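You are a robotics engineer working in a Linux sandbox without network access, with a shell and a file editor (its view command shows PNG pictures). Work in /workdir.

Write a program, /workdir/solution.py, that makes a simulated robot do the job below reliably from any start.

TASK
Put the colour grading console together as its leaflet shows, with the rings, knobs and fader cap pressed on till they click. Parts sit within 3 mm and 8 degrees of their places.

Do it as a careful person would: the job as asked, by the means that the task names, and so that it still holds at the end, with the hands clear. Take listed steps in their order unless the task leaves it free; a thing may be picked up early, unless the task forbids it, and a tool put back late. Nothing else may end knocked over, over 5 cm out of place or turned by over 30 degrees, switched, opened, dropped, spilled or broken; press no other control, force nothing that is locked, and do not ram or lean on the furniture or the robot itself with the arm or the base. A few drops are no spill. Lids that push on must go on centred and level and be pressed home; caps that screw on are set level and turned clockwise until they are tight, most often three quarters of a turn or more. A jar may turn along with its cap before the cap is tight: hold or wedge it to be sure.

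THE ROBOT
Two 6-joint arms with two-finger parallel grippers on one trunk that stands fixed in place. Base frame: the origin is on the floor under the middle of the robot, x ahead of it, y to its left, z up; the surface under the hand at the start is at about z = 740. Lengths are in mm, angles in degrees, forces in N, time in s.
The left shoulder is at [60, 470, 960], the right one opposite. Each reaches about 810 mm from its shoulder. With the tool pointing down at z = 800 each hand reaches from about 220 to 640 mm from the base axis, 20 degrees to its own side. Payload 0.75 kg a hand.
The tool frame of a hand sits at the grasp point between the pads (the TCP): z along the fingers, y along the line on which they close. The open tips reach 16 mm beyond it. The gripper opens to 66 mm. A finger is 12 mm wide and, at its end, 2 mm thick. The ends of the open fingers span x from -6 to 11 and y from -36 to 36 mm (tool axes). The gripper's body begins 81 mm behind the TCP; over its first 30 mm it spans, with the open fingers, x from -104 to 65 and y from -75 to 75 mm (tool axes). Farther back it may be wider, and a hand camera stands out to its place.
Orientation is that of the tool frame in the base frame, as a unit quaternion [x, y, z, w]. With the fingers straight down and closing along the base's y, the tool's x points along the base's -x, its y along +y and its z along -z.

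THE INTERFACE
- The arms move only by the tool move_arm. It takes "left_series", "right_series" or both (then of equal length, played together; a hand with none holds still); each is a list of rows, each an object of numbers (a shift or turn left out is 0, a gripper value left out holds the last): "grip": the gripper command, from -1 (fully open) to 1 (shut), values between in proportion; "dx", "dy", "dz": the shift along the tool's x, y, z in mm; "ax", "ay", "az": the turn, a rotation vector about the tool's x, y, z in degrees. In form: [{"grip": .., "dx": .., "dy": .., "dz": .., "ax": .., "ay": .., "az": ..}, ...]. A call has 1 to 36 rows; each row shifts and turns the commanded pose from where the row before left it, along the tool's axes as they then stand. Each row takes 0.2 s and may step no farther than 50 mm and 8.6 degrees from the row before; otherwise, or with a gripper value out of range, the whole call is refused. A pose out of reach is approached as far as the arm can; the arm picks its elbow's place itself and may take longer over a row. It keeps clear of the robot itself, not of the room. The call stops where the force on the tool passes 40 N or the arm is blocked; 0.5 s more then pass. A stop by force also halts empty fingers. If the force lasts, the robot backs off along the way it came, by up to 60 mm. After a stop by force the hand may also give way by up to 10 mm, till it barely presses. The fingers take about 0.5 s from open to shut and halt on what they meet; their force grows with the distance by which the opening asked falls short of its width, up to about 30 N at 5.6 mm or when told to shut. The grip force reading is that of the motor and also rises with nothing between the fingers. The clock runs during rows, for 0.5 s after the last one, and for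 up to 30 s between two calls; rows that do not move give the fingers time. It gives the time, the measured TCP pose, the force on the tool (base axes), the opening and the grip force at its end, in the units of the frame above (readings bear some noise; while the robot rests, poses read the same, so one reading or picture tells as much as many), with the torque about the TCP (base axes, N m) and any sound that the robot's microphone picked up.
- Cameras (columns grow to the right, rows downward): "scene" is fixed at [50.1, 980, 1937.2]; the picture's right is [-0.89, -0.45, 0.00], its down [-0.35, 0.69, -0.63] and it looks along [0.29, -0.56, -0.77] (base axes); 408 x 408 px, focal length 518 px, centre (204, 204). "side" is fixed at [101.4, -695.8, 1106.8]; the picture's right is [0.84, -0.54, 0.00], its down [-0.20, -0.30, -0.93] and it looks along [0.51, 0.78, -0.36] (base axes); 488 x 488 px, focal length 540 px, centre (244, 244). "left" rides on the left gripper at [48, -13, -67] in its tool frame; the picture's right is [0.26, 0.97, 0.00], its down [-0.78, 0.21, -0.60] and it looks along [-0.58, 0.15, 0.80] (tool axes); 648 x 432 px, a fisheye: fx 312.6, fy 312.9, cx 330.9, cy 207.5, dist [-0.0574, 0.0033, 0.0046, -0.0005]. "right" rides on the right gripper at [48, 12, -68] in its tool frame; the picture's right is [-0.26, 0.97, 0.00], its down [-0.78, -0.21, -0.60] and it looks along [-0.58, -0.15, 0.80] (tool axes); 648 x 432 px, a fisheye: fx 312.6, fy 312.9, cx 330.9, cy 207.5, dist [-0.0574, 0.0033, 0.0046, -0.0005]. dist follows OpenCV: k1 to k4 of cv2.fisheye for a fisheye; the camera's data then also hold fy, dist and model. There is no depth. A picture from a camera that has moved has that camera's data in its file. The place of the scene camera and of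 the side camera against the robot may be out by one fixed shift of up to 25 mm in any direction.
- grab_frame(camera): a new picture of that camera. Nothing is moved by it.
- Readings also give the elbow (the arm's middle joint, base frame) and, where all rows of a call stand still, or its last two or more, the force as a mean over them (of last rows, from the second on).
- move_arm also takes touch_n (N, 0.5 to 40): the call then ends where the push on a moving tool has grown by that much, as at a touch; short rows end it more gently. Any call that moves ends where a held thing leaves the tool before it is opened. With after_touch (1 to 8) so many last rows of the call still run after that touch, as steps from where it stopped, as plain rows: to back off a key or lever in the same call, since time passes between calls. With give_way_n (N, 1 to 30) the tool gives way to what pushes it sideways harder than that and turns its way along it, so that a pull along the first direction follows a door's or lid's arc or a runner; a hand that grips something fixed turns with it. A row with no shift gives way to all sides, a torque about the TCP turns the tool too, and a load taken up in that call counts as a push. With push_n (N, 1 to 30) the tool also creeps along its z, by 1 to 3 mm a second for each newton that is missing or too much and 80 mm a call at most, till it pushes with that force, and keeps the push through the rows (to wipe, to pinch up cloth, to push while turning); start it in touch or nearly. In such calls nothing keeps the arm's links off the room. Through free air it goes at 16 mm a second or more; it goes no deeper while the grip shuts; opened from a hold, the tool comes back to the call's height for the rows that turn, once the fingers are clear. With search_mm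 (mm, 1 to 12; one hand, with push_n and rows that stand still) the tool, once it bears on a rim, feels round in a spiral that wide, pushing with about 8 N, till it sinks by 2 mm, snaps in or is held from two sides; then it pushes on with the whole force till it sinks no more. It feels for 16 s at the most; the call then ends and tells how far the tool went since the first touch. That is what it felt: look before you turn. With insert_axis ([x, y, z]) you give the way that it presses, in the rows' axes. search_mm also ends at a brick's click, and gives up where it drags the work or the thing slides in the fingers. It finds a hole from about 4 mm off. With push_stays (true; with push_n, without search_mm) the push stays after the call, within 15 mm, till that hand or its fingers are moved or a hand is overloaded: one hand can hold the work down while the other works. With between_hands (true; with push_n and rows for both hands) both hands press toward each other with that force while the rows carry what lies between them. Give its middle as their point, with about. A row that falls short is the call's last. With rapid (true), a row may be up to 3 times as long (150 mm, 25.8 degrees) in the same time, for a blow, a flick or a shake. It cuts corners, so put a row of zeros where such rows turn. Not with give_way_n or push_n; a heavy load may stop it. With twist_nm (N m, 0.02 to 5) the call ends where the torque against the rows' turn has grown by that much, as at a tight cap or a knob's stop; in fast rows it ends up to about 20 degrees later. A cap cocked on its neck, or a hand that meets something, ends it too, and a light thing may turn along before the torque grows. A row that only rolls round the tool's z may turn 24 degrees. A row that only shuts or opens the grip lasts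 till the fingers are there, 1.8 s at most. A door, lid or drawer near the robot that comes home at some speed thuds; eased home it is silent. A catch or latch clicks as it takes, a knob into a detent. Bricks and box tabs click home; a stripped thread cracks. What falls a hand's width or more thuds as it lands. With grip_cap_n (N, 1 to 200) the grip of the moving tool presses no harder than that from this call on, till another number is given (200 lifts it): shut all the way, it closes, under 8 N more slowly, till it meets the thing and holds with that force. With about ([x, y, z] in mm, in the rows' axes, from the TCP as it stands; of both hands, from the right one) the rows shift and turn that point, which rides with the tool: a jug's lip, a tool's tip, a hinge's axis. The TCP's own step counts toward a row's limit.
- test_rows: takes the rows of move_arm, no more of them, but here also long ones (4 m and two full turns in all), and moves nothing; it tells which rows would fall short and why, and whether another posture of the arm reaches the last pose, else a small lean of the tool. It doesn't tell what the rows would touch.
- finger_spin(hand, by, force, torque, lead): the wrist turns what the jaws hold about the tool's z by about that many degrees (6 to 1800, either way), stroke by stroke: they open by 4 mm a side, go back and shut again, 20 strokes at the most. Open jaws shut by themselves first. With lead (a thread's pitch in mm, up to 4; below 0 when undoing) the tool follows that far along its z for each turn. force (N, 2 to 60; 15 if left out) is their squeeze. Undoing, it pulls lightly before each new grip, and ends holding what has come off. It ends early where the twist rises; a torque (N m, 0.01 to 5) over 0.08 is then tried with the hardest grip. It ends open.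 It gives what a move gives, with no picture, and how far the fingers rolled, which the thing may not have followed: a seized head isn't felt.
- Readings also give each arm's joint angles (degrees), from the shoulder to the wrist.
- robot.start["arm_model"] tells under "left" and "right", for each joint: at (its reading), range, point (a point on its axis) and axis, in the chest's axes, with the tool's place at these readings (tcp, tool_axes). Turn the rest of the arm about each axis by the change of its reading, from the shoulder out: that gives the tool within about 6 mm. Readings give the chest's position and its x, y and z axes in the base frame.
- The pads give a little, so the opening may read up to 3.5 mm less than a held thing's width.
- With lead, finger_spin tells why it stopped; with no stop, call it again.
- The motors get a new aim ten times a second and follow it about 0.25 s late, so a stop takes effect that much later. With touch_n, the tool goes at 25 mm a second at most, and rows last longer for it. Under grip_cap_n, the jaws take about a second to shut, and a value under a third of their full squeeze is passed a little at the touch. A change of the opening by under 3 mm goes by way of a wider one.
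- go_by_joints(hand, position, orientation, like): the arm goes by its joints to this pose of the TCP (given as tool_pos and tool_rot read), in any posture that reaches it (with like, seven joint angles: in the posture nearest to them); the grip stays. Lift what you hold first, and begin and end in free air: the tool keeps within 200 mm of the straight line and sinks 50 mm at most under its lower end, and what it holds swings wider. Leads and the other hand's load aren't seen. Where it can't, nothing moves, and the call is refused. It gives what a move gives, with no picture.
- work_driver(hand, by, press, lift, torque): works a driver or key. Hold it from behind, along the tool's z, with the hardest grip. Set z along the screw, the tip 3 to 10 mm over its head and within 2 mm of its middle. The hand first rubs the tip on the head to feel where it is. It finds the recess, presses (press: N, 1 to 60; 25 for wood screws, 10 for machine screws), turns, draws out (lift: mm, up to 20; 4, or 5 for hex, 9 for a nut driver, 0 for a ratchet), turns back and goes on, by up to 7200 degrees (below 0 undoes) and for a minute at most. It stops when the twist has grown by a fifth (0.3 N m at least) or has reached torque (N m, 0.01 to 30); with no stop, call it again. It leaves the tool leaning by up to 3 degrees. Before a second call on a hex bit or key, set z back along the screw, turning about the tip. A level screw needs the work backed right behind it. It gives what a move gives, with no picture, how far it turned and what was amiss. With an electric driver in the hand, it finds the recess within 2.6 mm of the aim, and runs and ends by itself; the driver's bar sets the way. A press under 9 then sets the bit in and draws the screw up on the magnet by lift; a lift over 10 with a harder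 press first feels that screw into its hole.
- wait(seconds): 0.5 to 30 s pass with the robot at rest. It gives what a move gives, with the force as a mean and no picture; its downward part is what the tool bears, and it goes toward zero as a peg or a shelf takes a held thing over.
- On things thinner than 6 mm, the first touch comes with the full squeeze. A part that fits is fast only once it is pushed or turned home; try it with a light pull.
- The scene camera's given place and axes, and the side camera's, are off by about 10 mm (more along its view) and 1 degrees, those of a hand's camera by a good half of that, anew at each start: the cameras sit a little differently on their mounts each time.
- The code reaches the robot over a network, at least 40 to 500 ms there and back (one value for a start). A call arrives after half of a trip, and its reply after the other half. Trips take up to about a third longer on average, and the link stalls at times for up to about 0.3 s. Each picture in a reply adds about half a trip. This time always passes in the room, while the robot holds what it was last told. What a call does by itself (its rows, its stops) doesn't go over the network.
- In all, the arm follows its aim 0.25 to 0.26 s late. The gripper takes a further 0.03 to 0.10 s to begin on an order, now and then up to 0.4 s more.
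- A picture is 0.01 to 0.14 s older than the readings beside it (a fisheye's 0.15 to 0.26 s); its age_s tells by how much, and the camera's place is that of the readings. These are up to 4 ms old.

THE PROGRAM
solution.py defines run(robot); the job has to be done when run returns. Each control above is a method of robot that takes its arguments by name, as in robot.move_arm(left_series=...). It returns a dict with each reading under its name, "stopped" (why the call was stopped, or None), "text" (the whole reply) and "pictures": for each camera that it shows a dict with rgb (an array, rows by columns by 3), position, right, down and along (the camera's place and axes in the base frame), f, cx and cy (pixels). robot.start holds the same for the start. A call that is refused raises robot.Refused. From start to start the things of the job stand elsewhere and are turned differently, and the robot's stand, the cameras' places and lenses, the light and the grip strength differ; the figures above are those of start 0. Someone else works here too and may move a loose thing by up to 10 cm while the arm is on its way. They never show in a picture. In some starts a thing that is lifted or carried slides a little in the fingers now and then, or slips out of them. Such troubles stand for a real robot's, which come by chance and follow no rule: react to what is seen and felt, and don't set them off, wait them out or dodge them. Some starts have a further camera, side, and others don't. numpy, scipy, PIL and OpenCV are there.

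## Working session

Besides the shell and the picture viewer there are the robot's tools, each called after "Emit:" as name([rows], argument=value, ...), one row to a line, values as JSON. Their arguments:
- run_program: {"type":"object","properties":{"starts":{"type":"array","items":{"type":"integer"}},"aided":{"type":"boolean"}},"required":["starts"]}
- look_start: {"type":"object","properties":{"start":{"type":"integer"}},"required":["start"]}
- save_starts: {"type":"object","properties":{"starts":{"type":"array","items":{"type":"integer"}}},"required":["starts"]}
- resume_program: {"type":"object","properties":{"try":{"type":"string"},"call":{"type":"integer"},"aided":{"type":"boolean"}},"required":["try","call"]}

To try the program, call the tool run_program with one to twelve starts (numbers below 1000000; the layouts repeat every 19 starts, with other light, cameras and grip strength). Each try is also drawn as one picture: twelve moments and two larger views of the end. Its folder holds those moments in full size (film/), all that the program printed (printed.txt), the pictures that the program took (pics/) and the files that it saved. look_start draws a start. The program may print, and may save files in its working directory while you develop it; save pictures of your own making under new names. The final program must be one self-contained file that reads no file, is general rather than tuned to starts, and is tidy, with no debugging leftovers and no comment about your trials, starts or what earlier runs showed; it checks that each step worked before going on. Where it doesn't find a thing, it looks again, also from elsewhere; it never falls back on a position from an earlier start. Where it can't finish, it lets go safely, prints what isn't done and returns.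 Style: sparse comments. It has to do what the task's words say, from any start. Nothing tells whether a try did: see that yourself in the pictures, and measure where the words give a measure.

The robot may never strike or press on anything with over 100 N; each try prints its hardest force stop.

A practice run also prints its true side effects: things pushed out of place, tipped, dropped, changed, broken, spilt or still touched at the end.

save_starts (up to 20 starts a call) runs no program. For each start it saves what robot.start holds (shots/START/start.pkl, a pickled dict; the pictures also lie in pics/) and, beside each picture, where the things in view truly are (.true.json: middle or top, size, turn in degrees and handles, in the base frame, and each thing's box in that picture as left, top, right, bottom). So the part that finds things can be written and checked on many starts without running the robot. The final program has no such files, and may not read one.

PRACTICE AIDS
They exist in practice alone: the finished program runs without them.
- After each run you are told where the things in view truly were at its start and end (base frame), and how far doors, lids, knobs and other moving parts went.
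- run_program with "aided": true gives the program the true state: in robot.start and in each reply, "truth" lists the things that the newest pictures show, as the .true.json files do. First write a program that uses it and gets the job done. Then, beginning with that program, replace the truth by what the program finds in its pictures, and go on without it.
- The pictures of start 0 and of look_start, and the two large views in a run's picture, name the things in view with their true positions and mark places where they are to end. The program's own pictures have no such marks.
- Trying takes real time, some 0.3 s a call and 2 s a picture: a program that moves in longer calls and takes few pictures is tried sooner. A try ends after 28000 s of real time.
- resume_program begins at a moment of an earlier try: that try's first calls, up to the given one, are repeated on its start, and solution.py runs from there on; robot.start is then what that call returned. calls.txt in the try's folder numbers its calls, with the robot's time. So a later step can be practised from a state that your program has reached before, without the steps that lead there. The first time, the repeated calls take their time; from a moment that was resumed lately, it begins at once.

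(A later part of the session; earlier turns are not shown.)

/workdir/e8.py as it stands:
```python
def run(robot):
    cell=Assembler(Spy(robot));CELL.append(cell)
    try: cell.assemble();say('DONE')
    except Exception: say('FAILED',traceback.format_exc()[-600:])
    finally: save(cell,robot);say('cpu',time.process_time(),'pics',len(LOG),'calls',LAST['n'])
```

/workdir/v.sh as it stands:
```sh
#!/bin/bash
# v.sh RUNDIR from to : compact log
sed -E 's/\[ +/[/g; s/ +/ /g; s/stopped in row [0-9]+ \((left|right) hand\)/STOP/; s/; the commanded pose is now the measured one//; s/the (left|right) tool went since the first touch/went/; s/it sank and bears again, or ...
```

```bash
cd /workdir; ./v.sh 013_start2 | awk '/install green/{f=1} f' | head -50 | cut -c1-150; grep -h -B3 -A4 "40 N\|force" runs/013_start13/out.txt | cut -c1-220 | head -24
```

```text
 384 == install green knob call 323
 384 leg left cost 3 tilt 8 w 22 head 138 107 [564.7 200.8 740.1] -> [340.0 0.0 740.2] relay 0.8s
 389 #73 reloc 2.1
 395 #74 bottom [-0.1 -0.6 -0.5 0.0 0.0 5.2] mis 0.14 vis 1.00 tool [3.1 -0.8 10.2]
 399 #75 held [-0.7 0.0 0.3 -0.0 -0.1 -0.0 ] share 0.88 op 20.6
 403 #76 held [-0.1 0.0 0.2 -0.0 -0.1 -0.0 ] share 0.90 op 20.6
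 411 press 2 [0.1 -1.1 0.1] True
 414 leg right cost 28 tilt 35 w 22 head -107 -125 [340.0 0.0 740.2] -> [592.6 -12.4 773.5] 0.6s
 424 #77 reloc 3.3
 430 #78 bottom [-0.0 -0.6 0.3 0.0 0.0 2.9] mis 0.22 vis 1.00 tool [4.9 0.3 9.6]
 434 #79 held [0.1 -0.1 0.2 0.0 -0.0 -0.0 ] share 0.50 op 20.8
 438 #80 held [-0.0 0.1 0.2 -0.0 -0.0 0.0 ] share 0.56 op 20.8
 438 #80 con False part off [2.0 -4.5 46.2]
 446 #81 held [-0.3 0.2 0.1 -0.0 -0.0 -0.0 ] share 0.78 op 20.8
 446 #81 con [0.5 0.8 0.1 0.2] hits 89 0.88 part off [3.3 -11.8 128.9]
 449 #82 held [-0.2 -0.1 0.4 -0.0 -0.0 -0.0 ] share 0.84 op 20.8
 449 #82 con False part off [0.6 1.5 50.8]
 457 #83 held [-0.1 -0.0 0.4 -0.0 -0.0 -0.0 ] share 0.86 op 20.8
 457 #83 con [0.2 0.2 0.1 0.0 ] hits 79 0.88 part off [-2.1 0.1 136.3]
 460 #84 held [-0.1 -0.0 0.2 -0.0 -0.0 -0.0 ] share 0.76 op 20.8
 460 #84 con False part off [-0.7 3.4 56.3]
 467 #85 held [-0.0 0.0 0.1 -0.0 -0.0 0.0 ] share 0.83 op 20.3
 467 #85 con [-0.3 0.0 -0.2 -0.1] hits 71 0.86 part off [-2.5 -1.9 146.1]
 470 #86 held [-0.1 0.0 0.1 -0.0 -0.0 -0.0 ] share 0.83 op 20.3
 470 #86 con [0.7 -0.9 0.0 -0.0 ] hits 60 0.94 part off [-3.7 -1.1 52.6]
 476 #87 held [0.0 0.0 0.0 -0.0 -0.0 -0.0] share 0.75 op 20.3
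 476 #87 con False part off [-0.2 -0.9 13.0 ]
 485 #88 held [-0.1 -0.0 0.1 -0.0 -0.0 -0.0 ] share 0.86 op 20.3
 485 #88 con False part off [0.1 0.3 55.0 ]
 494 #89 held [0.0 0.0 -0.0 0.0 -0.0 -0.0] share 0.94 op 20.3
 494 #89 con [-1.0 0.7 0.6 -0.0 ] hits 77 0.89 part off [-2.0 -2.8 143.4]
 497 #90 held [-0.1 0.0 0.1 -0.0 -0.0 -0.0 ] share 0.83 op 20.3
 497 #90 con [0.7 -0.7 -0.8 0.0 ] hits 61 0.97 part off [-0.4 1.0 55.5]
 502 #91 held [-0.0 -0.0 0.0 0.0 -0.0 -0.0] share 0.89 op 20.3
 502 #91 con False part off [0.4 0.2 17.1]
green knob: it can't be lined up with its seat
 515 #92 held [-0.1 -0.0 0.1 -0.0 -0.0 -0.0 ] share 0.89 op 20.3
 521 press 2 [1.4 1.4 -1.0 ] True
 528 leg right cost 29 tilt 35 w 22 head -107 -125 [341.8 -3.4 742.4] -> [593.4 -12.3 773.3] 0.5s
 531 #93 reloc 2.9
 537 #94 bottom [0.3 -0.4 0.1 0.0 0.0 -0.9] mis 0.14 vis 1.00 tool [2.5 -0.4 10.5]
 541 #95 held [0.2 0.9 0.2 0.0 -0.0 0.0 ] share 0.32 op 20.3
 544 #96 held [-0.3 -0.7 -0.2 -0.0 0.0 -0.0 ] share 0.54 op 20.3
 544 #96 con [-0.2 0.2 0.3 -0.0 ] hits 60 0.98 part off [-0.8 -2.3 52.5]
 550 #97 held [-0.0 0.0 0.1 -0.0 -0.0 -0.0 ] share 0.51 op 20.3
 550 #97 con False part off [1.4 -0.5 16.9]
 560 #98 held [-0.1 -0.1 0.1 -0.0 -0.0 -0.0 ] share 0.51 op 20.3
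 560 #98 con False part off [3.1 -0.8 59.3]
 569 #99 held [-0.0 -0.0 0.1 -0.0 -0.0 -0.0 ] share 0.55 op 20.3
 569 #99 con [0.1 1.1 -0.3 0.2] hits 76 0.86 part off [1.4 -5.0 142.5]
  446 #70 held [-0.1 -0.1  0.1  0.  -0.   0. ] share 0.79 op 20.8
  446 #70 con [-0.4 -0.1  0.  -0.1] hits 123 0.98 part off [-0.9 -0.4 16. ]
  446 seek (14, 5) call 331
  449     l the left tool went since the first touch: [-0.1, 0.3, -0.8] | heard: snap | stopped in row 2 (left hand): the force on the tool passed its limit at 40 N (the readings are from after the stop); the commanded p
  449 seat error [ 0.7 -0.5  0.8] True
  454 #71 con [0.8 0.3 0.3 0. ] hits 172 0.97 part off 
  454 #71 seated True
  454 == install blue knob call 337
```

```bash
cd /workdir && ls && cat parts.txt mk.sh v.sh && wc -l c_*.py dev.py e8.py && cat c_geom.py c_pic.py c_console.py
```

```text
__pycache__
base.py
c_arm.py
c_cal.py
c_cell.py
c_console.py
c_find.py
c_fing.py
c_geom.py
c_kin.py
c_part.py
c_pic.py
c_plan.py
c_work.py
con0.py
con1.py
con2.py
con3.py
dev.py
e1.py
e2.py
e3.py
e4.py
e5.py
e6.py
e7.py
e8.py
fing1.py
fing2.py
fit1.py
fit2.py
kin.py
mk.sh
parts.txt
pics
runs
shots
solution.py
start0
t_a.py
t_c.py
t_cal.py
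t_core.py
t_d.py
t_e.py
t_e2.py
t_e3.py
t_f.py
t_g.py
t_h.py
t_k.py
t_l.py
t_m.py
t_m2.py
t_n.py
t_p.py
t_r.py
t_s.py
tmp
tools.py
v.sh
v1.py
c_geom.py c_pic.py c_console.py c_fing.py c_kin.py c_cal.py c_arm.py c_part.py c_find.py c_cell.py c_plan.py c_work.py
#!/bin/bash
cd /workdir; cat $(cat parts.txt) dev.py $1 > solution.py; python -m py_compile solution.py
#!/bin/bash
# v.sh RUNDIR from to : compact log
sed -E 's/\[ +/[/g; s/ +/ /g; s/stopped in row [0-9]+ \((left|right) hand\)/STOP/; s/; the commanded pose is now the measured one//; s/the (left|right) tool went since the first touch/went/; s/it sank and bears again, or is held from two sides/sank/; s/\. /\.0 /g; s/\.\]/.0]/g' runs/$1/out.txt | awk -v a=${2:-0} -v b=${3:-99999} '{t=$1+0; if ($1 ~ /^[0-9]+$/) T=t; if (T>=a && T<=b) print}' | cut -c1-${4:-190}
  209 c_arm.py
   86 c_cal.py
  141 c_cell.py
  132 c_console.py
  150 c_find.py
   63 c_fing.py
   84 c_geom.py
   59 c_kin.py
   80 c_part.py
   95 c_pic.py
  111 c_plan.py
  232 c_work.py
   86 dev.py
    5 e8.py
 1533 total
"""Assembles the colour grading console: balls, rings, trim knobs, fader cap.

Both hand cameras and arms are first calibrated on the console's printed face.
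Lengths are in mm, angles in degrees, poses are (position, rotation matrix).
"""
import re
from collections import namedtuple

import cv2
import numpy as np
from scipy.spatial.transform import Rotation

UP = np.array([0.0, 0.0, 1.0])
TABLE = 740.0


def vec(*v):
    return np.array(v, float)


def unit(v):
    return v / np.maximum(np.linalg.norm(v, axis=-1, keepdims=True), 1e-9)


def turn(degrees):
    return cv2.Rodrigues(np.radians(np.asarray(degrees, float)))[0]


def turn_of(R):
    return np.degrees(Rotation.from_matrix(R).as_rotvec())


def square(R):
    u, _, v = np.linalg.svd(R)
    return u @ v


def wrap(a):
    return (a + 180.0) % 360.0 - 180.0


def chain(a, b):
    return a[0] + a[1] @ b[0], a[1] @ b[1]


def inverse(a):
    return -a[1].T @ a[0], a[1].T


def nudge(a, x):
    return a[0] + x[:3], turn(x[3:]) @ a[1]


def gap(a, b):
    return np.r_[b[0] - a[0], turn_of(b[1] @ a[1].T)]


def distance(a, b):
    return np.linalg.norm((a[0] - b[0])[:2])


def flat_pose(x, y, z, yaw):
    return vec(x, y, z), turn([0, 0, yaw])


def yaw_of(R):
    return np.degrees(np.arctan2(R[1, 0], R[0, 0]))


def circle(n):
    a = np.arange(n) * 2 * np.pi / n
    return np.stack([np.cos(a), np.sin(a), np.zeros(n)], 1)


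def span(a, b, n):
    t = (np.arange(n)[:, None] + 0.5) / n
    return np.asarray(a, float) * (1 - t) + np.asarray(b, float) * t


def tool_frame(heading, lean):
    """Fingers down, leaning towards `heading`; the camera is on the side away from it."""
    return turn([0, 0, heading]) @ turn([0, -lean, 0]) @ np.diag([-1.0, 1.0, -1.0])


# ---------------------------------------------------------------- pictures

class Picture:
    """A fisheye picture; `free` marks the pixels that the fingers don't hide."""

    def __init__(self, data):
        self.rgb = np.asarray(data["rgb"])[..., :3].astype(np.float32)
        self.focal = vec(data["f"], data.get("fy", data["f"]))
        self.centre = vec(data["cx"], data["cy"])
        self.dist = np.asarray(data["dist"], float)
        self.read_pose = vec(*data["position"]), square(np.stack([data["right"], data["down"], data["along"]], 1))
        rows, cols = self.rgb.shape[:2]
        v, u = np.mgrid[:rows, :cols]
        self.lens = (np.hypot(u - self.centre[0], v - self.centre[1]) < 0.98 * self.focal[0]) \
            & (u > 3) & (v > 3) & (u < cols - 4) & (v < rows - 4)
        self.free, self.fingers = self.lens, None

    def bend(self, t):
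        k, s = self.dist, t * t
        return 1 + s * (k[0] + s * (k[1] + s * (k[2] + s * k[3])))

    def pixels(self, points, camera):
        p = (points - camera[0]) @ camera[1]
        r = np.hypot(p[..., 0], p[..., 1]) + 1e-9
        t = np.arctan2(r, p[..., 2])
        return p[..., :2] * (t * self.bend(np.minimum(t, 1.5)) / r)[..., None] * self.focal + self.centre

    def rays(self, pixels, camera):
        p = (np.asarray(pixels, float) - self.centre) / self.focal
        t = d = np.linalg.norm(p, axis=-1, keepdims=True) + 1e-9
        for _ in range(8):
            t = d / self.bend(t)
        return np.concatenate([np.sin(t) * p / d, np.cos(t)], -1) @ camera[1].T

    def shows(self, pixels, mask=None):
        mask = self.free if mask is None else mask
        at = np.clip(np.round(pixels), 0, [mask.shape[1] - 1, mask.shape[0] - 1]).astype(int)
        return mask[at[..., 1], at[..., 0]]

    def normals(self, points, along, outward, camera):
        """Pixels of outline points, and the outline's outward normals in the picture."""
        at = self.pixels(points, camera)
        t = unit(self.pixels(points + 0.05 * along, camera) - at)
        n = np.stack([t[:, 1], -t[:, 0]], 1)
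        side = ((self.pixels(points + 0.05 * outward, camera) - at) * n).sum(1)
        return at, n * np.where(side < 0, -1.0, 1.0)[:, None]

    def from_above(self, camera, z, xs, ys):
        x, y = np.meshgrid(xs, ys, indexing="ij")
        at = self.pixels(np.stack([x, y, np.full_like(x, z)], -1), camera)
        return sample(self.rgb, at), self.shows(at)


def disc(radius):
    return cv2.getStructuringElement(cv2.MORPH_ELLIPSE, (2 * radius + 1,) * 2)


def sample(image, at):
    at = at.astype(np.float32)
    return cv2.remap(image, at[..., 0], at[..., 1], cv2.INTER_LINEAR, borderMode=cv2.BORDER_REPLICATE)


def find_edges(image, at, normals, reach, contrast=None, least=8.0):
    """The nearest strong edge along each normal, to a fraction of a pixel.

    `contrast` is the expected colour inside less that outside; without it any step counts.
    """
    s = np.arange(-reach - 2, reach + 2.01, 0.5)
    line = at[:, None] + s[None, :, None] * normals[:, None]
    across = 1.5 * normals[:, None, ::-1] * [1, -1]
    profile = (sample(image, line) + sample(image, line + across) + sample(image, line - across)) / 3
    profile = profile.reshape(len(at), len(s), -1)
    step = profile[:, :-4] - profile[:, 4:]
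    step = (step[:, :-2] + 2 * step[:, 1:-1] + step[:, 2:]) / 4
    g = np.linalg.norm(step, axis=2) if contrast is None else (step * unit(contrast)[..., None, :]).sum(2)
    s = s[3:-3]
    i, k = np.arange(len(at)), np.argmax((g * np.exp(-0.5 * (s / reach) ** 2))[:, 1:-1], 1) + 1
    a, b, c = g[i, k - 1], g[i, k], g[i, k + 1]
    shift = s[k] + 0.5 * np.clip(0.5 * (a - c) / np.minimum(a - 2 * b + c, -1e-6), -0.5, 0.5)
    return at + shift[:, None] * normals, (b >= a) & (b >= c) & (b > least)


def robust_fit(miss, x, stiffness, scale, home=None):
    """Gauss-Newton with Cauchy weights, x tied to `home`. Gives x, the misses and the information."""
    home = x if home is None else home
    r = miss(x)
    J = np.stack([(miss(x + 1e-3 * e) - r) / 1e-3 for e in np.eye(len(x))], 1)
    prior, step = np.diag(np.asarray(stiffness, float) ** 2), np.zeros(len(x))
    for soft in (4, 2, 1, 1, 1, 1):
        w = 1 / (1 + ((r + J @ step) / (soft * scale)) ** 2)
        info = J.T @ (J * w[:, None])
        step = -np.linalg.solve(info + prior, J.T @ (w * r) + prior @ (x - home))
    return x + step, miss(x + step), info


# ---------------------------------------------------------------- the console
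# Its frame: origin in the middle of the face, x towards HIGHLIGHTS, y towards the knobs.

FACE_HEIGHT = 32.0
CASE = (149.4, 83.7)
SOCKETS = [vec(-95, -30, 0), vec(0, -30, 0), vec(95, -30, 0)]
SHAFTS = {"red": vec(-118, 52, 0), "green": vec(-70, 52, 0), "blue": vec(-22, 52, 0)}
FADER = vec(108, 52, 0)
POST_HEIGHT = 14.0
DISC, COLLAR = 14.54, 22.5
DISPLAY = (8.92, 71.24, 36.83, 66.99)
LABELS = {"grey": (-36.0, 36.0, -79.0, -64.1), "white": (58.8, 130.8, -79.0, -64.1)}
PAINT = {"face": vec(84, 88, 104), "red": vec(185, 55, 48), "green": vec(62, 120, 75), "blue": vec(60, 90, 150),
         "display": vec(60, 57, 56), "white": vec(205, 200, 190), "grey": vec(130, 126, 124),
         "collar": vec(32, 30, 30), "table": vec(140, 165, 135)}


def console_edges(eye):
    """Points on the edges seen from `eye`, with their outward directions and contrasts."""
    found = []

    def add(points, outward, contrast):
        found.append((points, np.broadcast_to(outward, points.shape), np.broadcast_to(contrast, points.shape)))

    def box(x0, x1, y0, y1, nx, ny, paint):
        for y, s in ((y0, -1), (y1, 1)):
            add(span((x0 + 1.5, y, 0), (x1 - 1.5, y, 0), nx), vec(0, s, 0), PAINT[paint] - PAINT["face"])
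        for x, s in ((x0, -1), (x1, 1)):
            add(span((x, y0 + 1.5, 0), (x, y1 - 1.5, 0), ny), vec(s, 0, 0), PAINT[paint] - PAINT["face"])

    for colour, middle in SHAFTS.items():
        add(middle + DISC * circle(32), circle(32), PAINT[colour] - PAINT["face"])
    box(*DISPLAY, 16, 9, "display")
    for paint, corners in LABELS.items():
        box(*corners, 14, 4, paint)
    for s in (-1, 1):
        for y0, y1 in ((31, 44), (62, 74)):
            x = FADER[0] + 0.14 + 1.75 * s
            add(span((x, y0, 0), (x, y1, 0), 4), vec(s, 0, 0), PAINT["display"] - PAINT["face"])
    for middle in SOCKETS:
        points = middle + COLLAR * circle(36)
        far = ((eye - points) * circle(36)).sum(1) < 0
        add(points + np.outer(far, 1.9 * UP), circle(36), PAINT["collar"] - PAINT["face"])
    for a, b, out, n in (((-140, 83.2), (140, 83.2), (0, 1), 40), ((-140, -84.2), (140, -84.2), (0, -1), 40),
                         ((CASE[0], -78), (CASE[0], 78), (1, 0), 24), ((-CASE[0], -78), (-CASE[0], 78), (-1, 0), 24)):
        if (eye[:2] - a) @ out < 0:
            add(span((*a, -1.75), (*b, -1.75), n), vec(*out, 0), vec(-0.5, -1, 0.8))
    return [np.vstack(column) for column in zip(*found)]


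class ConsoleFit:
    """The camera's pose in the console's frame, from the edges in one picture."""

    def __init__(self, picture, camera, reaches, hidden=None, trust=0.02):
        x = np.zeros(6)
        self.camera, self.hits, self.share, self.info = camera, 0, 0.0, np.zeros((6, 6))
        for reach in reaches:
            now = nudge(camera, x)
            points, outward, contrast = console_edges(now[0])
            at, normals = picture.normals(points, np.cross(UP, outward), outward, now)
            seen = picture.shows(at)
            if hidden:
                seen &= ~hidden(points, now[0])
            edge, good = find_edges(picture.rgb, at, normals, reach, contrast)
            good &= seen
            if good.sum() < 20:
                return
            x, miss, info = robust_fit(
                lambda v: ((picture.pixels(points[good], nudge(camera, v)) - edge[good]) * normals[good]).sum(1),
                x, trust * vec(1, 1, 1, 3, 3, 3), max(0.35, reach / 6), np.zeros(6))
        self.camera, self.info = nudge(camera, x), info
        self.hits = int((abs(miss) < 0.7).sum())
        self.share = self.hits / seen.sum()

    def sound(self, hits=60):
        return self.hits >= hits and self.share > 0.55


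def contrasts(rgb):
    """Brightness and two colour differences, all free of the exposure."""
    log = np.log(rgb + 12.0)
    return np.stack([log.mean(-1) * 0.6, log[..., 1] - log[..., 2], log[..., 0] - log[..., 1]], -1).astype(np.float32)


def console_guesses(picture, camera, count=4):
    """Likely poses of the console, from matching a drawing of it to the view from above."""
    cell = 4.0
    xs, ys = np.arange(0, 1000, cell), np.arange(-600, 500, cell)
    view, seen = picture.from_above(camera, TABLE + FACE_HEIGHT, xs, ys)
    view, seen = contrasts(view), seen.astype(np.float32)
    side = np.arange(-50, 51) * cell
    grid = np.stack(np.meshgrid(side, side, indexing="ij"), -1)
    guesses = []
    for yaw in range(-180, 180, 5):
        x, y = np.moveaxis(grid @ turn([0, 0, yaw])[:2, :2], -1, 0)
        drawing = np.where(((abs(x) < CASE[0]) & (abs(y) < CASE[1]))[..., None], PAINT["face"], PAINT["table"])
        for paint, (x0, x1, y0, y1) in [("display", DISPLAY), *LABELS.items()]:
            drawing[(x > x0) & (x < x1) & (y > y0) & (y < y1)] = PAINT[paint]
        for paint, middle, radius in [(c, m, DISC) for c, m in SHAFTS.items()] + [("collar", m, COLLAR) for m in SOCKETS]:
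            drawing[np.hypot(x - middle[0], y - middle[1]) < radius] = PAINT[paint]
        inside = ((abs(x) < CASE[0] + 22) & (abs(y) < CASE[1] + 22)).astype(np.float32)
        drawing = cv2.GaussianBlur(contrasts(drawing), (0, 0), 1.0) * inside[..., None]

        def match(a, b):
            return cv2.filter2D(a, -1, b, borderType=cv2.BORDER_CONSTANT)

        n = match(seen, inside) + 1.0
        both, own, other = 0.0, match(seen * (view ** 2).sum(-1), inside), match(seen, (drawing ** 2).sum(-1))
        for k in range(3):
            a, b = match(seen * view[..., k], inside), match(seen, drawing[..., k])
            both = both + match(seen * view[..., k], drawing[..., k]) - a * b / n
            own, other = own - a * a / n, other - b * b / n
        score = both / np.sqrt(np.maximum(own, 5) * np.maximum(other, 5)) * np.minimum(1, 2.2 * n / inside.sum())
        i, j = np.unravel_index(score.argmax(), score.shape)
        guesses.append((score[i, j], xs[i], ys[j], yaw))
    return [flat_pose(x, y, TABLE + FACE_HEIGHT, yaw) for _, x, y, yaw in sorted(guesses, reverse=True)[:count]]


def seek_console(picture, camera, console=None, hidden=None):
    """Fits the console near where it is expected, else wherever it is."""
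    fits = []
    if console is not None:
        expected = chain(inverse(console), camera)
        for reaches in ((4, 3, 2), (14, 10, 6, 4, 2.5, 2)):
            fits.append(ConsoleFit(picture, expected, reaches, hidden))
            if fits[-1].sound() and fits[-1].share > 0.7:
                return fits[-1]
    for guess in console_guesses(picture, camera):
        fits.append(ConsoleFit(picture, chain(inverse(guess), camera), (16, 12, 10, 7, 5, 3, 2.5, 2), hidden))
    return max(fits, key=lambda fit: fit.hits)
```

```bash
cd /workdir && cat c_fing.py c_kin.py c_cal.py c_arm.py
```

```text
# ---------------------------------------------------------------- the fingers
# Corners in the tool's frame, with y counted outwards from the pad.

TIP_BACK, TIP_FRONT = vec(8.12, 0.65, 17.92), vec(-1.69, 0.03, 16.44)
ROOT_BACK, ROOT_FRONT = vec(18.38, 24.54, -35), vec(-23.86, 6.14, -45)
FINGER_BULK = ([TIP_BACK, TIP_FRONT, ROOT_BACK, ROOT_FRONT, (8, 3, 17), (15, -1, -35), (-22, -1, -35)],
               [ROOT_BACK, ROOT_FRONT, (15, -1, -35), (24, 0, -50), (28, 29, -42), (36, 30, -52), (36, 0, -62),
                (36, 32, -70), (-40, 25, -80), (-40, 0, -80)])


def on_finger(points, side, opening):
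    return np.asarray(points, float) * [1, side, 1] + [0, side * opening / 2, 0]


def finger_edges(opening):
    found = []
    for side in (-1, 1):
        for a, b, n, outward, t0, t1 in ((TIP_BACK, ROOT_BACK, 16, (1, 1, 0.6), 0.04, 1),
                                         (TIP_FRONT, ROOT_FRONT, 18, (-1, -0.3, 0.2), 0.04, 1),
                                         (TIP_BACK, TIP_FRONT, 4, (0, 0, 1), 0.15, 0.85)):
            found.append((on_finger(span(a + (b - a) * t0, a + (b - a) * t1, n), side, opening),
                          np.tile(on_finger(unit(b - a), side, 0), (n, 1)), np.tile(on_finger(outward, side, 0), (n, 1))))
    return [np.vstack(column) for column in zip(*found)]


def finger_mask(picture, mount, opening, margin):
    mask = np.zeros(picture.lens.shape, np.uint8)
    for side in (-1, 1):
        for bulk in FINGER_BULK:
            corners = on_finger(bulk, side, opening)
            points = np.vstack([span(a, b, 6) for a in corners for b in corners])
            cv2.fillConvexPoly(mask, cv2.convexHull(picture.pixels(points, mount).round().astype(np.int32)), 1)
    return cv2.dilate(mask, disc(margin)) > 0


def fit_fingers(views, mount):
    """The camera's mount from the fingers' edges in some (picture, opening). Gives mount, information, share."""
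    steps = np.arange(-16, 16.1, 1.0)
    shifts = np.stack(np.meshgrid(steps, steps, steps, indexing="ij"), -1).reshape(-1, 3)
    shifts = shifts[np.linalg.norm(shifts, axis=1) < 18]
    score = -(shifts ** 2).sum(1) * 2e-4 * len(views)
    for picture, opening in views:
        points, along, outward = (a[::2] for a in finger_edges(opening))
        normals = picture.normals(points, along, outward, mount)[1]
        at = picture.pixels(points - shifts[:, None], mount)
        grey = cv2.GaussianBlur(np.log(picture.rgb.mean(2) + 25), (0, 0), 1.5)
        dx, dy = (sample(cv2.Sobel(grey, -1, *d, scale=1 / 8), at) for d in ((1, 0), (0, 1)))
        across, slant = abs(dx * normals[:, 0] + dy * normals[:, 1]), abs(dx * normals[:, 1] - dy * normals[:, 0])
        score += np.tanh(np.maximum(across - slant, 0) / 0.06).mean(1)
    x = np.r_[shifts[score.argmax()], 0, 0, 0]
    for reach in (4, 3, 2, 2):
        seen = []
        for picture, opening in views:
            points, along, outward = finger_edges(opening)
            at, normals = picture.normals(points, along, outward, nudge(mount, x))
            edge, good = find_edges(picture.rgb, at, normals, reach, least=15)
            seen.append((picture, points[good], edge[good], normals[good]))
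        x, miss, info = robust_fit(
            lambda v: np.concatenate([((p.pixels(a, nudge(mount, v)) - e) * n).sum(1) for p, a, e, n in seen]),
            x, vec(0.05, 0.05, 0.05, 0.8, 0.8, 0.8) * len(views) ** 0.5, max(0.3, reach / 7), np.zeros(6))
    return nudge(mount, x), info / len(views), (abs(miss) < 0.8).sum() / len(points) / len(views)


# ---------------------------------------------------------------- kinematics

class Linkage:
    """The six joints of an arm as its motors read them."""

    def __init__(self, model, chest):
        self.used = [i for i, axis in enumerate(model["axis"]) if np.any(axis)]
        self.at = np.array(model["at"], float)[self.used]
        self.range = np.array(model["range"], float)[self.used]
        self.points = np.array(model["point"], float)[self.used] + chest
        self.axes = unit(np.array(model["axis"], float)[self.used])
        self.tool = vec(*model["tcp"]) + chest, square(np.array(model["tool_axes"], float).T)
        self.shoulder = self.points[1]
        self.hand = np.linalg.norm(self.tool[0] - self.points[4])

    def solve(self, q):
        pose, points, axes = (np.zeros(3), np.eye(3)), [], []
        for point, axis, angle in zip(self.points, self.axes, q - self.at):
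            points.append(pose[0] + pose[1] @ point)
            axes.append(pose[1] @ axis)
            R = turn(axis * angle)
            pose = chain(pose, (point - R @ point, R))
        return chain(pose, self.tool), np.array(points), np.array(axes)

    def pose(self, q):
        return self.solve(q)[0]

    def jacobian(self, q):
        pose, points, axes = self.solve(q)
        return np.vstack([np.radians(np.cross(axes, pose[0] - points)).T, axes.T])

    def weight_torques(self, q):
        pose, points, axes = self.solve(q)
        masses = ((0.4 * points[1] + 0.6 * points[2], 8.0, 1), ((points[2] + points[4]) / 2, 7.0, 2),
                  (points[4] + 80 * pose[1][:, 2], 8.0, 5))
        return sum(np.cross(axes, middle - points)[:, 2] * -w * (np.arange(6) <= last) for middle, w, last in masses) / 1000

    def bearing(self, p):
        return np.degrees(np.arctan2(p[1] - self.shoulder[1], p[0] - self.shoulder[0]))

    def stretch(self, pose):
        return np.linalg.norm(pose[0] - self.hand * pose[1][:, 2] - self.shoulder)

    def joints(self, pose, q=None):
        """Joint angles for a pose with the elbow up; near q if that is given."""
        if q is None:
            q = vec(0, 35, 75, 0, 55, 0)
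            q[0] = self.at[0] + self.axes[0, 2] * (self.bearing(pose[0]) - self.bearing(self.points[4]))
            now, _, axes = self.solve(q)
            q[5] = axes[5, 2] * wrap(yaw_of(pose[1][:, 1:]) - yaw_of(now[1][:, 1:]))
        for _ in range(40):
            step = np.linalg.solve(self.jacobian(q), gap(self.pose(q), pose))
            q = q + step / max(1, abs(step).max() / 12)
            q[2] = max(q[2], 14.0)
            if abs(step).max() < 1e-4:
                break
        return wrap(q)


# ---------------------------------------------------------------- calibration

class Calibration:
    """Joint offsets, sag and camera mount of each arm, fitted together with the console's place.

    An arm's values: 6 joint offsets, 4 sag factors (joints 2 to 5), 6 for the mount.
    """
    SPREAD = np.r_[0.8, 0.8, 0.8, 2.5, 2.5, 4.0, 0.08, 0.12, 0.3, 0.3, 7, 7, 7, 0.5, 0.5, 0.5]
    NOISE = vec(0.25, 0.25, 0.25, 0.06, 0.06, 0.06)

    def __init__(self, linkages, mounts):
        self.linkages, self.mounts = linkages, mounts
        self.values = {side: np.zeros(len(self.SPREAD)) for side in linkages}
        self.height, self.places, self.views, self.fingers, self.cost = TABLE + FACE_HEIGHT, [], [], {}, 0.0

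    def mount(self, side, values=None):
        return nudge(self.mounts[side], (self.values[side] if values is None else values)[10:])

    def error(self, side, q, values=None, torques=None):
        values = self.values[side] if values is None else values
        torques = self.linkages[side].weight_torques(q) if torques is None else torques
        return values[:6] + np.r_[0, values[6:10], 0] * torques

    def tool(self, side, q):
        return self.linkages[side].pose(q + self.error(side, q))

    def console(self):
        x, y, yaw = self.places[-1]
        return flat_pose(x, y, self.height, yaw)

    @classmethod
    def weights(cls, info):
        spread = 0.3 ** 2 * np.linalg.inv(info + 1e-6 * np.eye(6)) + np.diag(cls.NOISE ** 2)
        return np.linalg.cholesky(np.linalg.inv(spread)).T

    def add_view(self, side, q, fit):
        """Adds a view of the console; one that can't be squared with the others means it was moved."""
        view = side, q, self.linkages[side].weight_torques(q), fit.camera, self.weights(fit.info)
        before = self.values, self.height, self.places, self.cost
        if self.places:
            self.views.append((*view, len(self.places) - 1))
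            self.solve()
            if self.cost < before[3] + 80:
                return
            self.views.pop()
            self.values, self.height, self.places, self.cost = before
        place = chain(chain(self.tool(side, q), self.mount(side)), inverse(fit.camera))
        self.places.append(vec(*place[0][:2], yaw_of(place[1])))
        self.views.append((*view, len(self.places) - 1))
        self.solve()

    def add_fingers(self, side, mount, info):
        self.fingers[side] = mount, self.weights(info)
        self.solve()

    def solve(self):
        sides, n = list(self.values), len(self.SPREAD)
        x = np.concatenate([*self.values.values(), [self.height], *self.places])
        own = {side: np.arange(n) + n * k for k, side in enumerate(sides)}
        z = n * len(sides)

        def view_miss(x, side, q, torques, seen, _, k):
            values, (cx, cy, yaw) = x[own[side]], x[z + 1 + 3 * k:z + 4 + 3 * k]
            tool = self.linkages[side].pose(q + self.error(side, q, values, torques))
            return gap(seen, chain(inverse(flat_pose(cx, cy, x[z], yaw)), chain(tool, self.mount(side, values))))

        terms = [(lambda x, v=v: v[4] @ view_miss(x, *v), np.r_[own[v[0]], z, z + 1 + 3 * v[5] + np.arange(3)])
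                 for v in self.views]
        terms += [(lambda x, s=s, m=m, w=w: w @ gap(m, self.mount(s, x[own[s]])), own[s][10:])
                  for s, (m, w) in self.fingers.items()]
        home = np.concatenate([np.zeros(z), [TABLE + FACE_HEIGHT], *self.places])
        prior = np.concatenate([self.SPREAD] * len(sides) + [[2.0], np.full(3 * len(self.places), 100.0)]) ** -2.0
        for soft in (1e3, 30, 4):
            A, b = np.diag(prior), prior * (x - home)
            for miss, used in terms:
                r = miss(x)
                J = np.stack([(miss(x + 1e-3 * np.eye(len(x))[k]) - r) / 1e-3 for k in used], 1)
                w = 1 / (1 + r @ r / soft ** 2)
                A[np.ix_(used, used)] += w * J.T @ J
                b[used] += w * J.T @ r
            x = x - np.linalg.solve(A, b)
        self.values = {side: x[own[side]] for side in sides}
        self.height, self.places = x[z], list(x[z + 1:].reshape(-1, 3))
        self.cost = prior @ (x - home) ** 2 + sum(miss(x) @ miss(x) for miss, _ in terms)


# ---------------------------------------------------------------- moving an arm

REACH = 598.0     # from shoulder to wrist
CRUISE = 865.0
PAD = vec(3, 0, 17)     # between the fingertips, in the tool's frame


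class Trouble(Exception):
    """A step didn't work out."""


class Stuck(Exception):
    """There is no way to go on."""


class Arm:
    """One arm, steered by its joints' aims. Poses are those of the calibrated tool."""
    SLACK = vec(0.1, 1.1, 0.35, 0.2, 0.2, 0.2)   # how far friction holds each joint behind its aim
    FINE = vec(0.06, 0.2, 0.3, 0.3, 0.25, 0.4)
    SPRING = 250e3                               # of the shoulder, in N mm per radian

    def __init__(self, robot, side, cal):
        self.robot, self.side, self.cal, self.linkage = robot, side, cal, cal.linkages[side]
        self.sign = 1 if side == "left" else -1
        self.part, self.held, self.width, self.clicked, self.parked = None, None, 0.0, False, False
        self.note(robot.start)
        self.way, self.droop = np.zeros(6), vec(0, 1.3, 0, 0, 0.2, 0)
        self.anchor(self.q)

    def note(self, reply):
        side = self.side
        read = vec(*reply[side + "_tool_pos"]), Rotation.from_quat(reply[side + "_tool_rot"]).as_matrix()
        q = np.array(reply[side + "_joint angles"], float)[self.linkage.used]
        J = self.linkage.jacobian(q)
        self.q = q + np.linalg.solve(J.T @ J + np.eye(6), J.T @ gap(self.linkage.pose(q), read))
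        self.opening, self.stopped = reply[side + "_opening"], reply.get("stopped")
        self.listen(reply)

    def listen(self, reply):
        """A part snaps as it clicks home, and pops if it comes off again."""
        for sound in re.findall(r"snap|click|pop", " ".join(re.findall(r"heard:.*", reply["text"]))):
            self.clicked = sound != "pop"

    def tool(self):
        return self.cal.tool(self.side, self.q)

    def joints_for(self, pose, near=None):
        q = self.linkage.joints(pose, near)
        return q - self.cal.error(self.side, q)

    def rows(self, aims, pace):
        """Rows through these aims. The robot rounds shifts to 0.1 mm, so each row makes up for the last."""
        rows, q = [], self.aim
        for aim in aims:
            rates = [self.linkage.jacobian(q + (aim - q) * t) @ (aim - q) for t in np.linspace(0, 1, 5)]
            n = int(max(max(np.linalg.norm(r[:3]) / pace, np.linalg.norm(r[3:]) / 7.5) for r in rates)) + 1
            for i in range(n):
                shift, R = chain(inverse(self.command), self.linkage.pose(q + (aim - q) * (i + 1) / n))
                step = np.r_[shift.round(1), turn_of(R).round(2)]
                self.command = chain(self.command, (step[:3], turn(step[3:])))
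                rows.append(dict(zip(("dx", "dy", "dz", "ax", "ay", "az"), step.tolist())))
            q = aim
        return rows

    def send(self, rows, **options):
        for i in range(0, len(rows), 36):
            self.note(self.robot.move_arm(**{self.side + "_series": rows[i:i + 36]}, **options))
            if self.stopped:
                break

    def play(self, aims, pace=40, opening=None):
        rows = self.rows(aims, pace)
        if opening is not None:
            rows[0]["grip"] = grip_for(opening)
        self.send(rows)
        self.aim, self.parked = aims[-1], False
        if self.stopped:
            why = self.stopped
            self.relax()
            raise Trouble(why)

    def anchor(self, aim):
        """Sets the aim outright, since a stop leaves it unknown."""
        pose = self.linkage.pose(aim)
        like = np.zeros(7)
        like[self.linkage.used] = aim
        self.note(self.robot.go_by_joints(hand=self.side, position=pose[0].tolist(), like=like.tolist(),
                                          orientation=Rotation.from_matrix(pose[1]).as_quat().tolist()))
        self.aim, self.command = aim, pose

    def relax(self):
        self.anchor(self.q - self.droop)

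    def go(self, goals, pace=40, opening=None):
        """Through these joint angles, allowing for each joint's slack."""
        aims, q, way = [], self.q, self.way
        for goal in goals:
            way = np.where(abs(goal - q) > self.FINE, np.sign(goal - q), way)
            aims.append(goal - self.droop + way * self.SLACK)
            q = goal
        self.play(aims, pace, opening)
        self.way = way
        if abs(self.q - q).max() > 4:
            self.anchor(self.aim)
        else:
            self.droop = 0.5 * self.droop + 0.5 * (self.q - self.aim + way * self.SLACK)

    def line(self, pose, pace=15):
        start, goals = self.tool(), [self.q]
        n = int(np.linalg.norm(pose[0] - start[0]) / 15) + 1
        for i in range(n):
            goals.append(self.joints_for(self.pulled_in(nudge(start, gap(start, pose) * (i + 1) / n), REACH), goals[-1]))
        self.go(goals[1:], pace)

    def rise(self, by):
        point, R = self.tool()
        self.line((point + by * UP, R))

    def shift(self, by):
        point, R = self.linkage.pose(self.aim)
        self.play([self.linkage.joints(self.pulled_in((point + by, R), REACH + 3), self.aim)], 6)

    def sink(self, point, stages):
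        """Down to these heights over a point, making up for what each stage missed."""
        for k, height in enumerate(list(stages) + [stages[-1]] * 2):
            miss = point + height * UP - self.tool()[0]
            if k >= len(stages) and miss[2] > -1.2:
                break
            self.shift(vec(*miss[:2], min(miss[2], 0)))

    def press(self, newtons):
        """Bears down with the shoulder alone, so that the wrist keeps its set, and eases off again."""
        aim = self.aim.copy()
        lever = np.linalg.norm((self.tool()[0] - self.linkage.shoulder)[:2])
        aim[1] = self.q[1] - self.droop[1] + self.SLACK[1] + np.degrees(newtons * lever / self.SPRING)
        self.play([aim], 5)
        self.relax()

    def seek(self, newtons, width):
        """Feels for the hole and pushes home."""
        self.send([{}] * 2, push_n=newtons, search_mm=width, insert_axis=(-UP @ self.tool()[1]).tolist())

    def grip(self, opening):
        self.send([{"grip": grip_for(opening)}])

    def look(self):
        self.note(self.robot.wait(seconds=0.5))
        reply = self.robot.grab_frame(camera=self.side)
        self.listen(reply)
        picture = Picture(reply["pictures"][self.side])
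        picture.q, picture.opening = self.q, self.opening
        return self.mask(picture)

    def mask(self, picture):
        picture.fingers = picture.lens & finger_mask(picture, self.mount(), picture.opening, 4)
        picture.free = picture.lens & ~picture.fingers
        return picture

    def mount(self):
        return self.cal.mount(self.side)

    def camera(self, picture):
        return chain(self.cal.tool(self.side, picture.q), self.mount())

    def pose(self, point, tilt, swing=0.0):
        """The tool leaning outwards by `tilt` with its camera on the far side, then swung about the vertical."""
        return vec(*point), tool_frame(self.linkage.bearing(point) + (166.0 - swing) * self.sign, -tilt)

    def pulled_in(self, pose, stretch=585.0):
        point, R = pose
        while self.linkage.stretch((point, R)) > stretch:
            point = point + unit(self.linkage.shoulder + self.linkage.hand * R[:, 2] - point)
        return point, R

    def travel(self, pose, opening=None):
        """By the joints, rising first and sinking last."""
        now = self.tool()
        ends = [self.pulled_in((vec(*p[:2], max(p[2], CRUISE)), R), REACH - 3) for p, R in (now, pose)]
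        first, last = self.joints_for(ends[0], self.q), self.joints_for(ends[1])
        goals = [first] if now[0][2] < CRUISE - 10 else []
        for t in (0.25, 0.5, 0.75):
            q = first + (last - first) * t
            point, R = self.cal.tool(self.side, q)
            if point[2] < CRUISE - 12:
                goals.append(self.joints_for(self.pulled_in((vec(*point[:2], CRUISE), R), REACH - 3), q))
        goals.append(last)
        if pose[0][2] < CRUISE:
            goals.append(self.joints_for(self.pulled_in(pose, REACH), last))
        self.go(goals, opening=opening)

    def park(self):
        if not self.parked:
            self.travel(self.pose(self.linkage.shoulder + vec(330, 20 * self.sign, 0), 10))
            self.parked = True


def grip_for(opening):
    return float(np.clip(1 - opening / 33.0, -1, 1))


def calibration_for(start):
    chest, linkages, mounts = vec(*start["chest position"]), {}, {}
    for side in ("left", "right"):
        linkages[side] = Linkage(start["arm_model"][side], chest)
        tool = vec(*start[side + "_tool_pos"]), Rotation.from_quat(start[side + "_tool_rot"]).as_matrix()
        mounts[side] = chain(inverse(tool), Picture(start["pictures"][side]).read_pose)
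    return Calibration(linkages, mounts)
```

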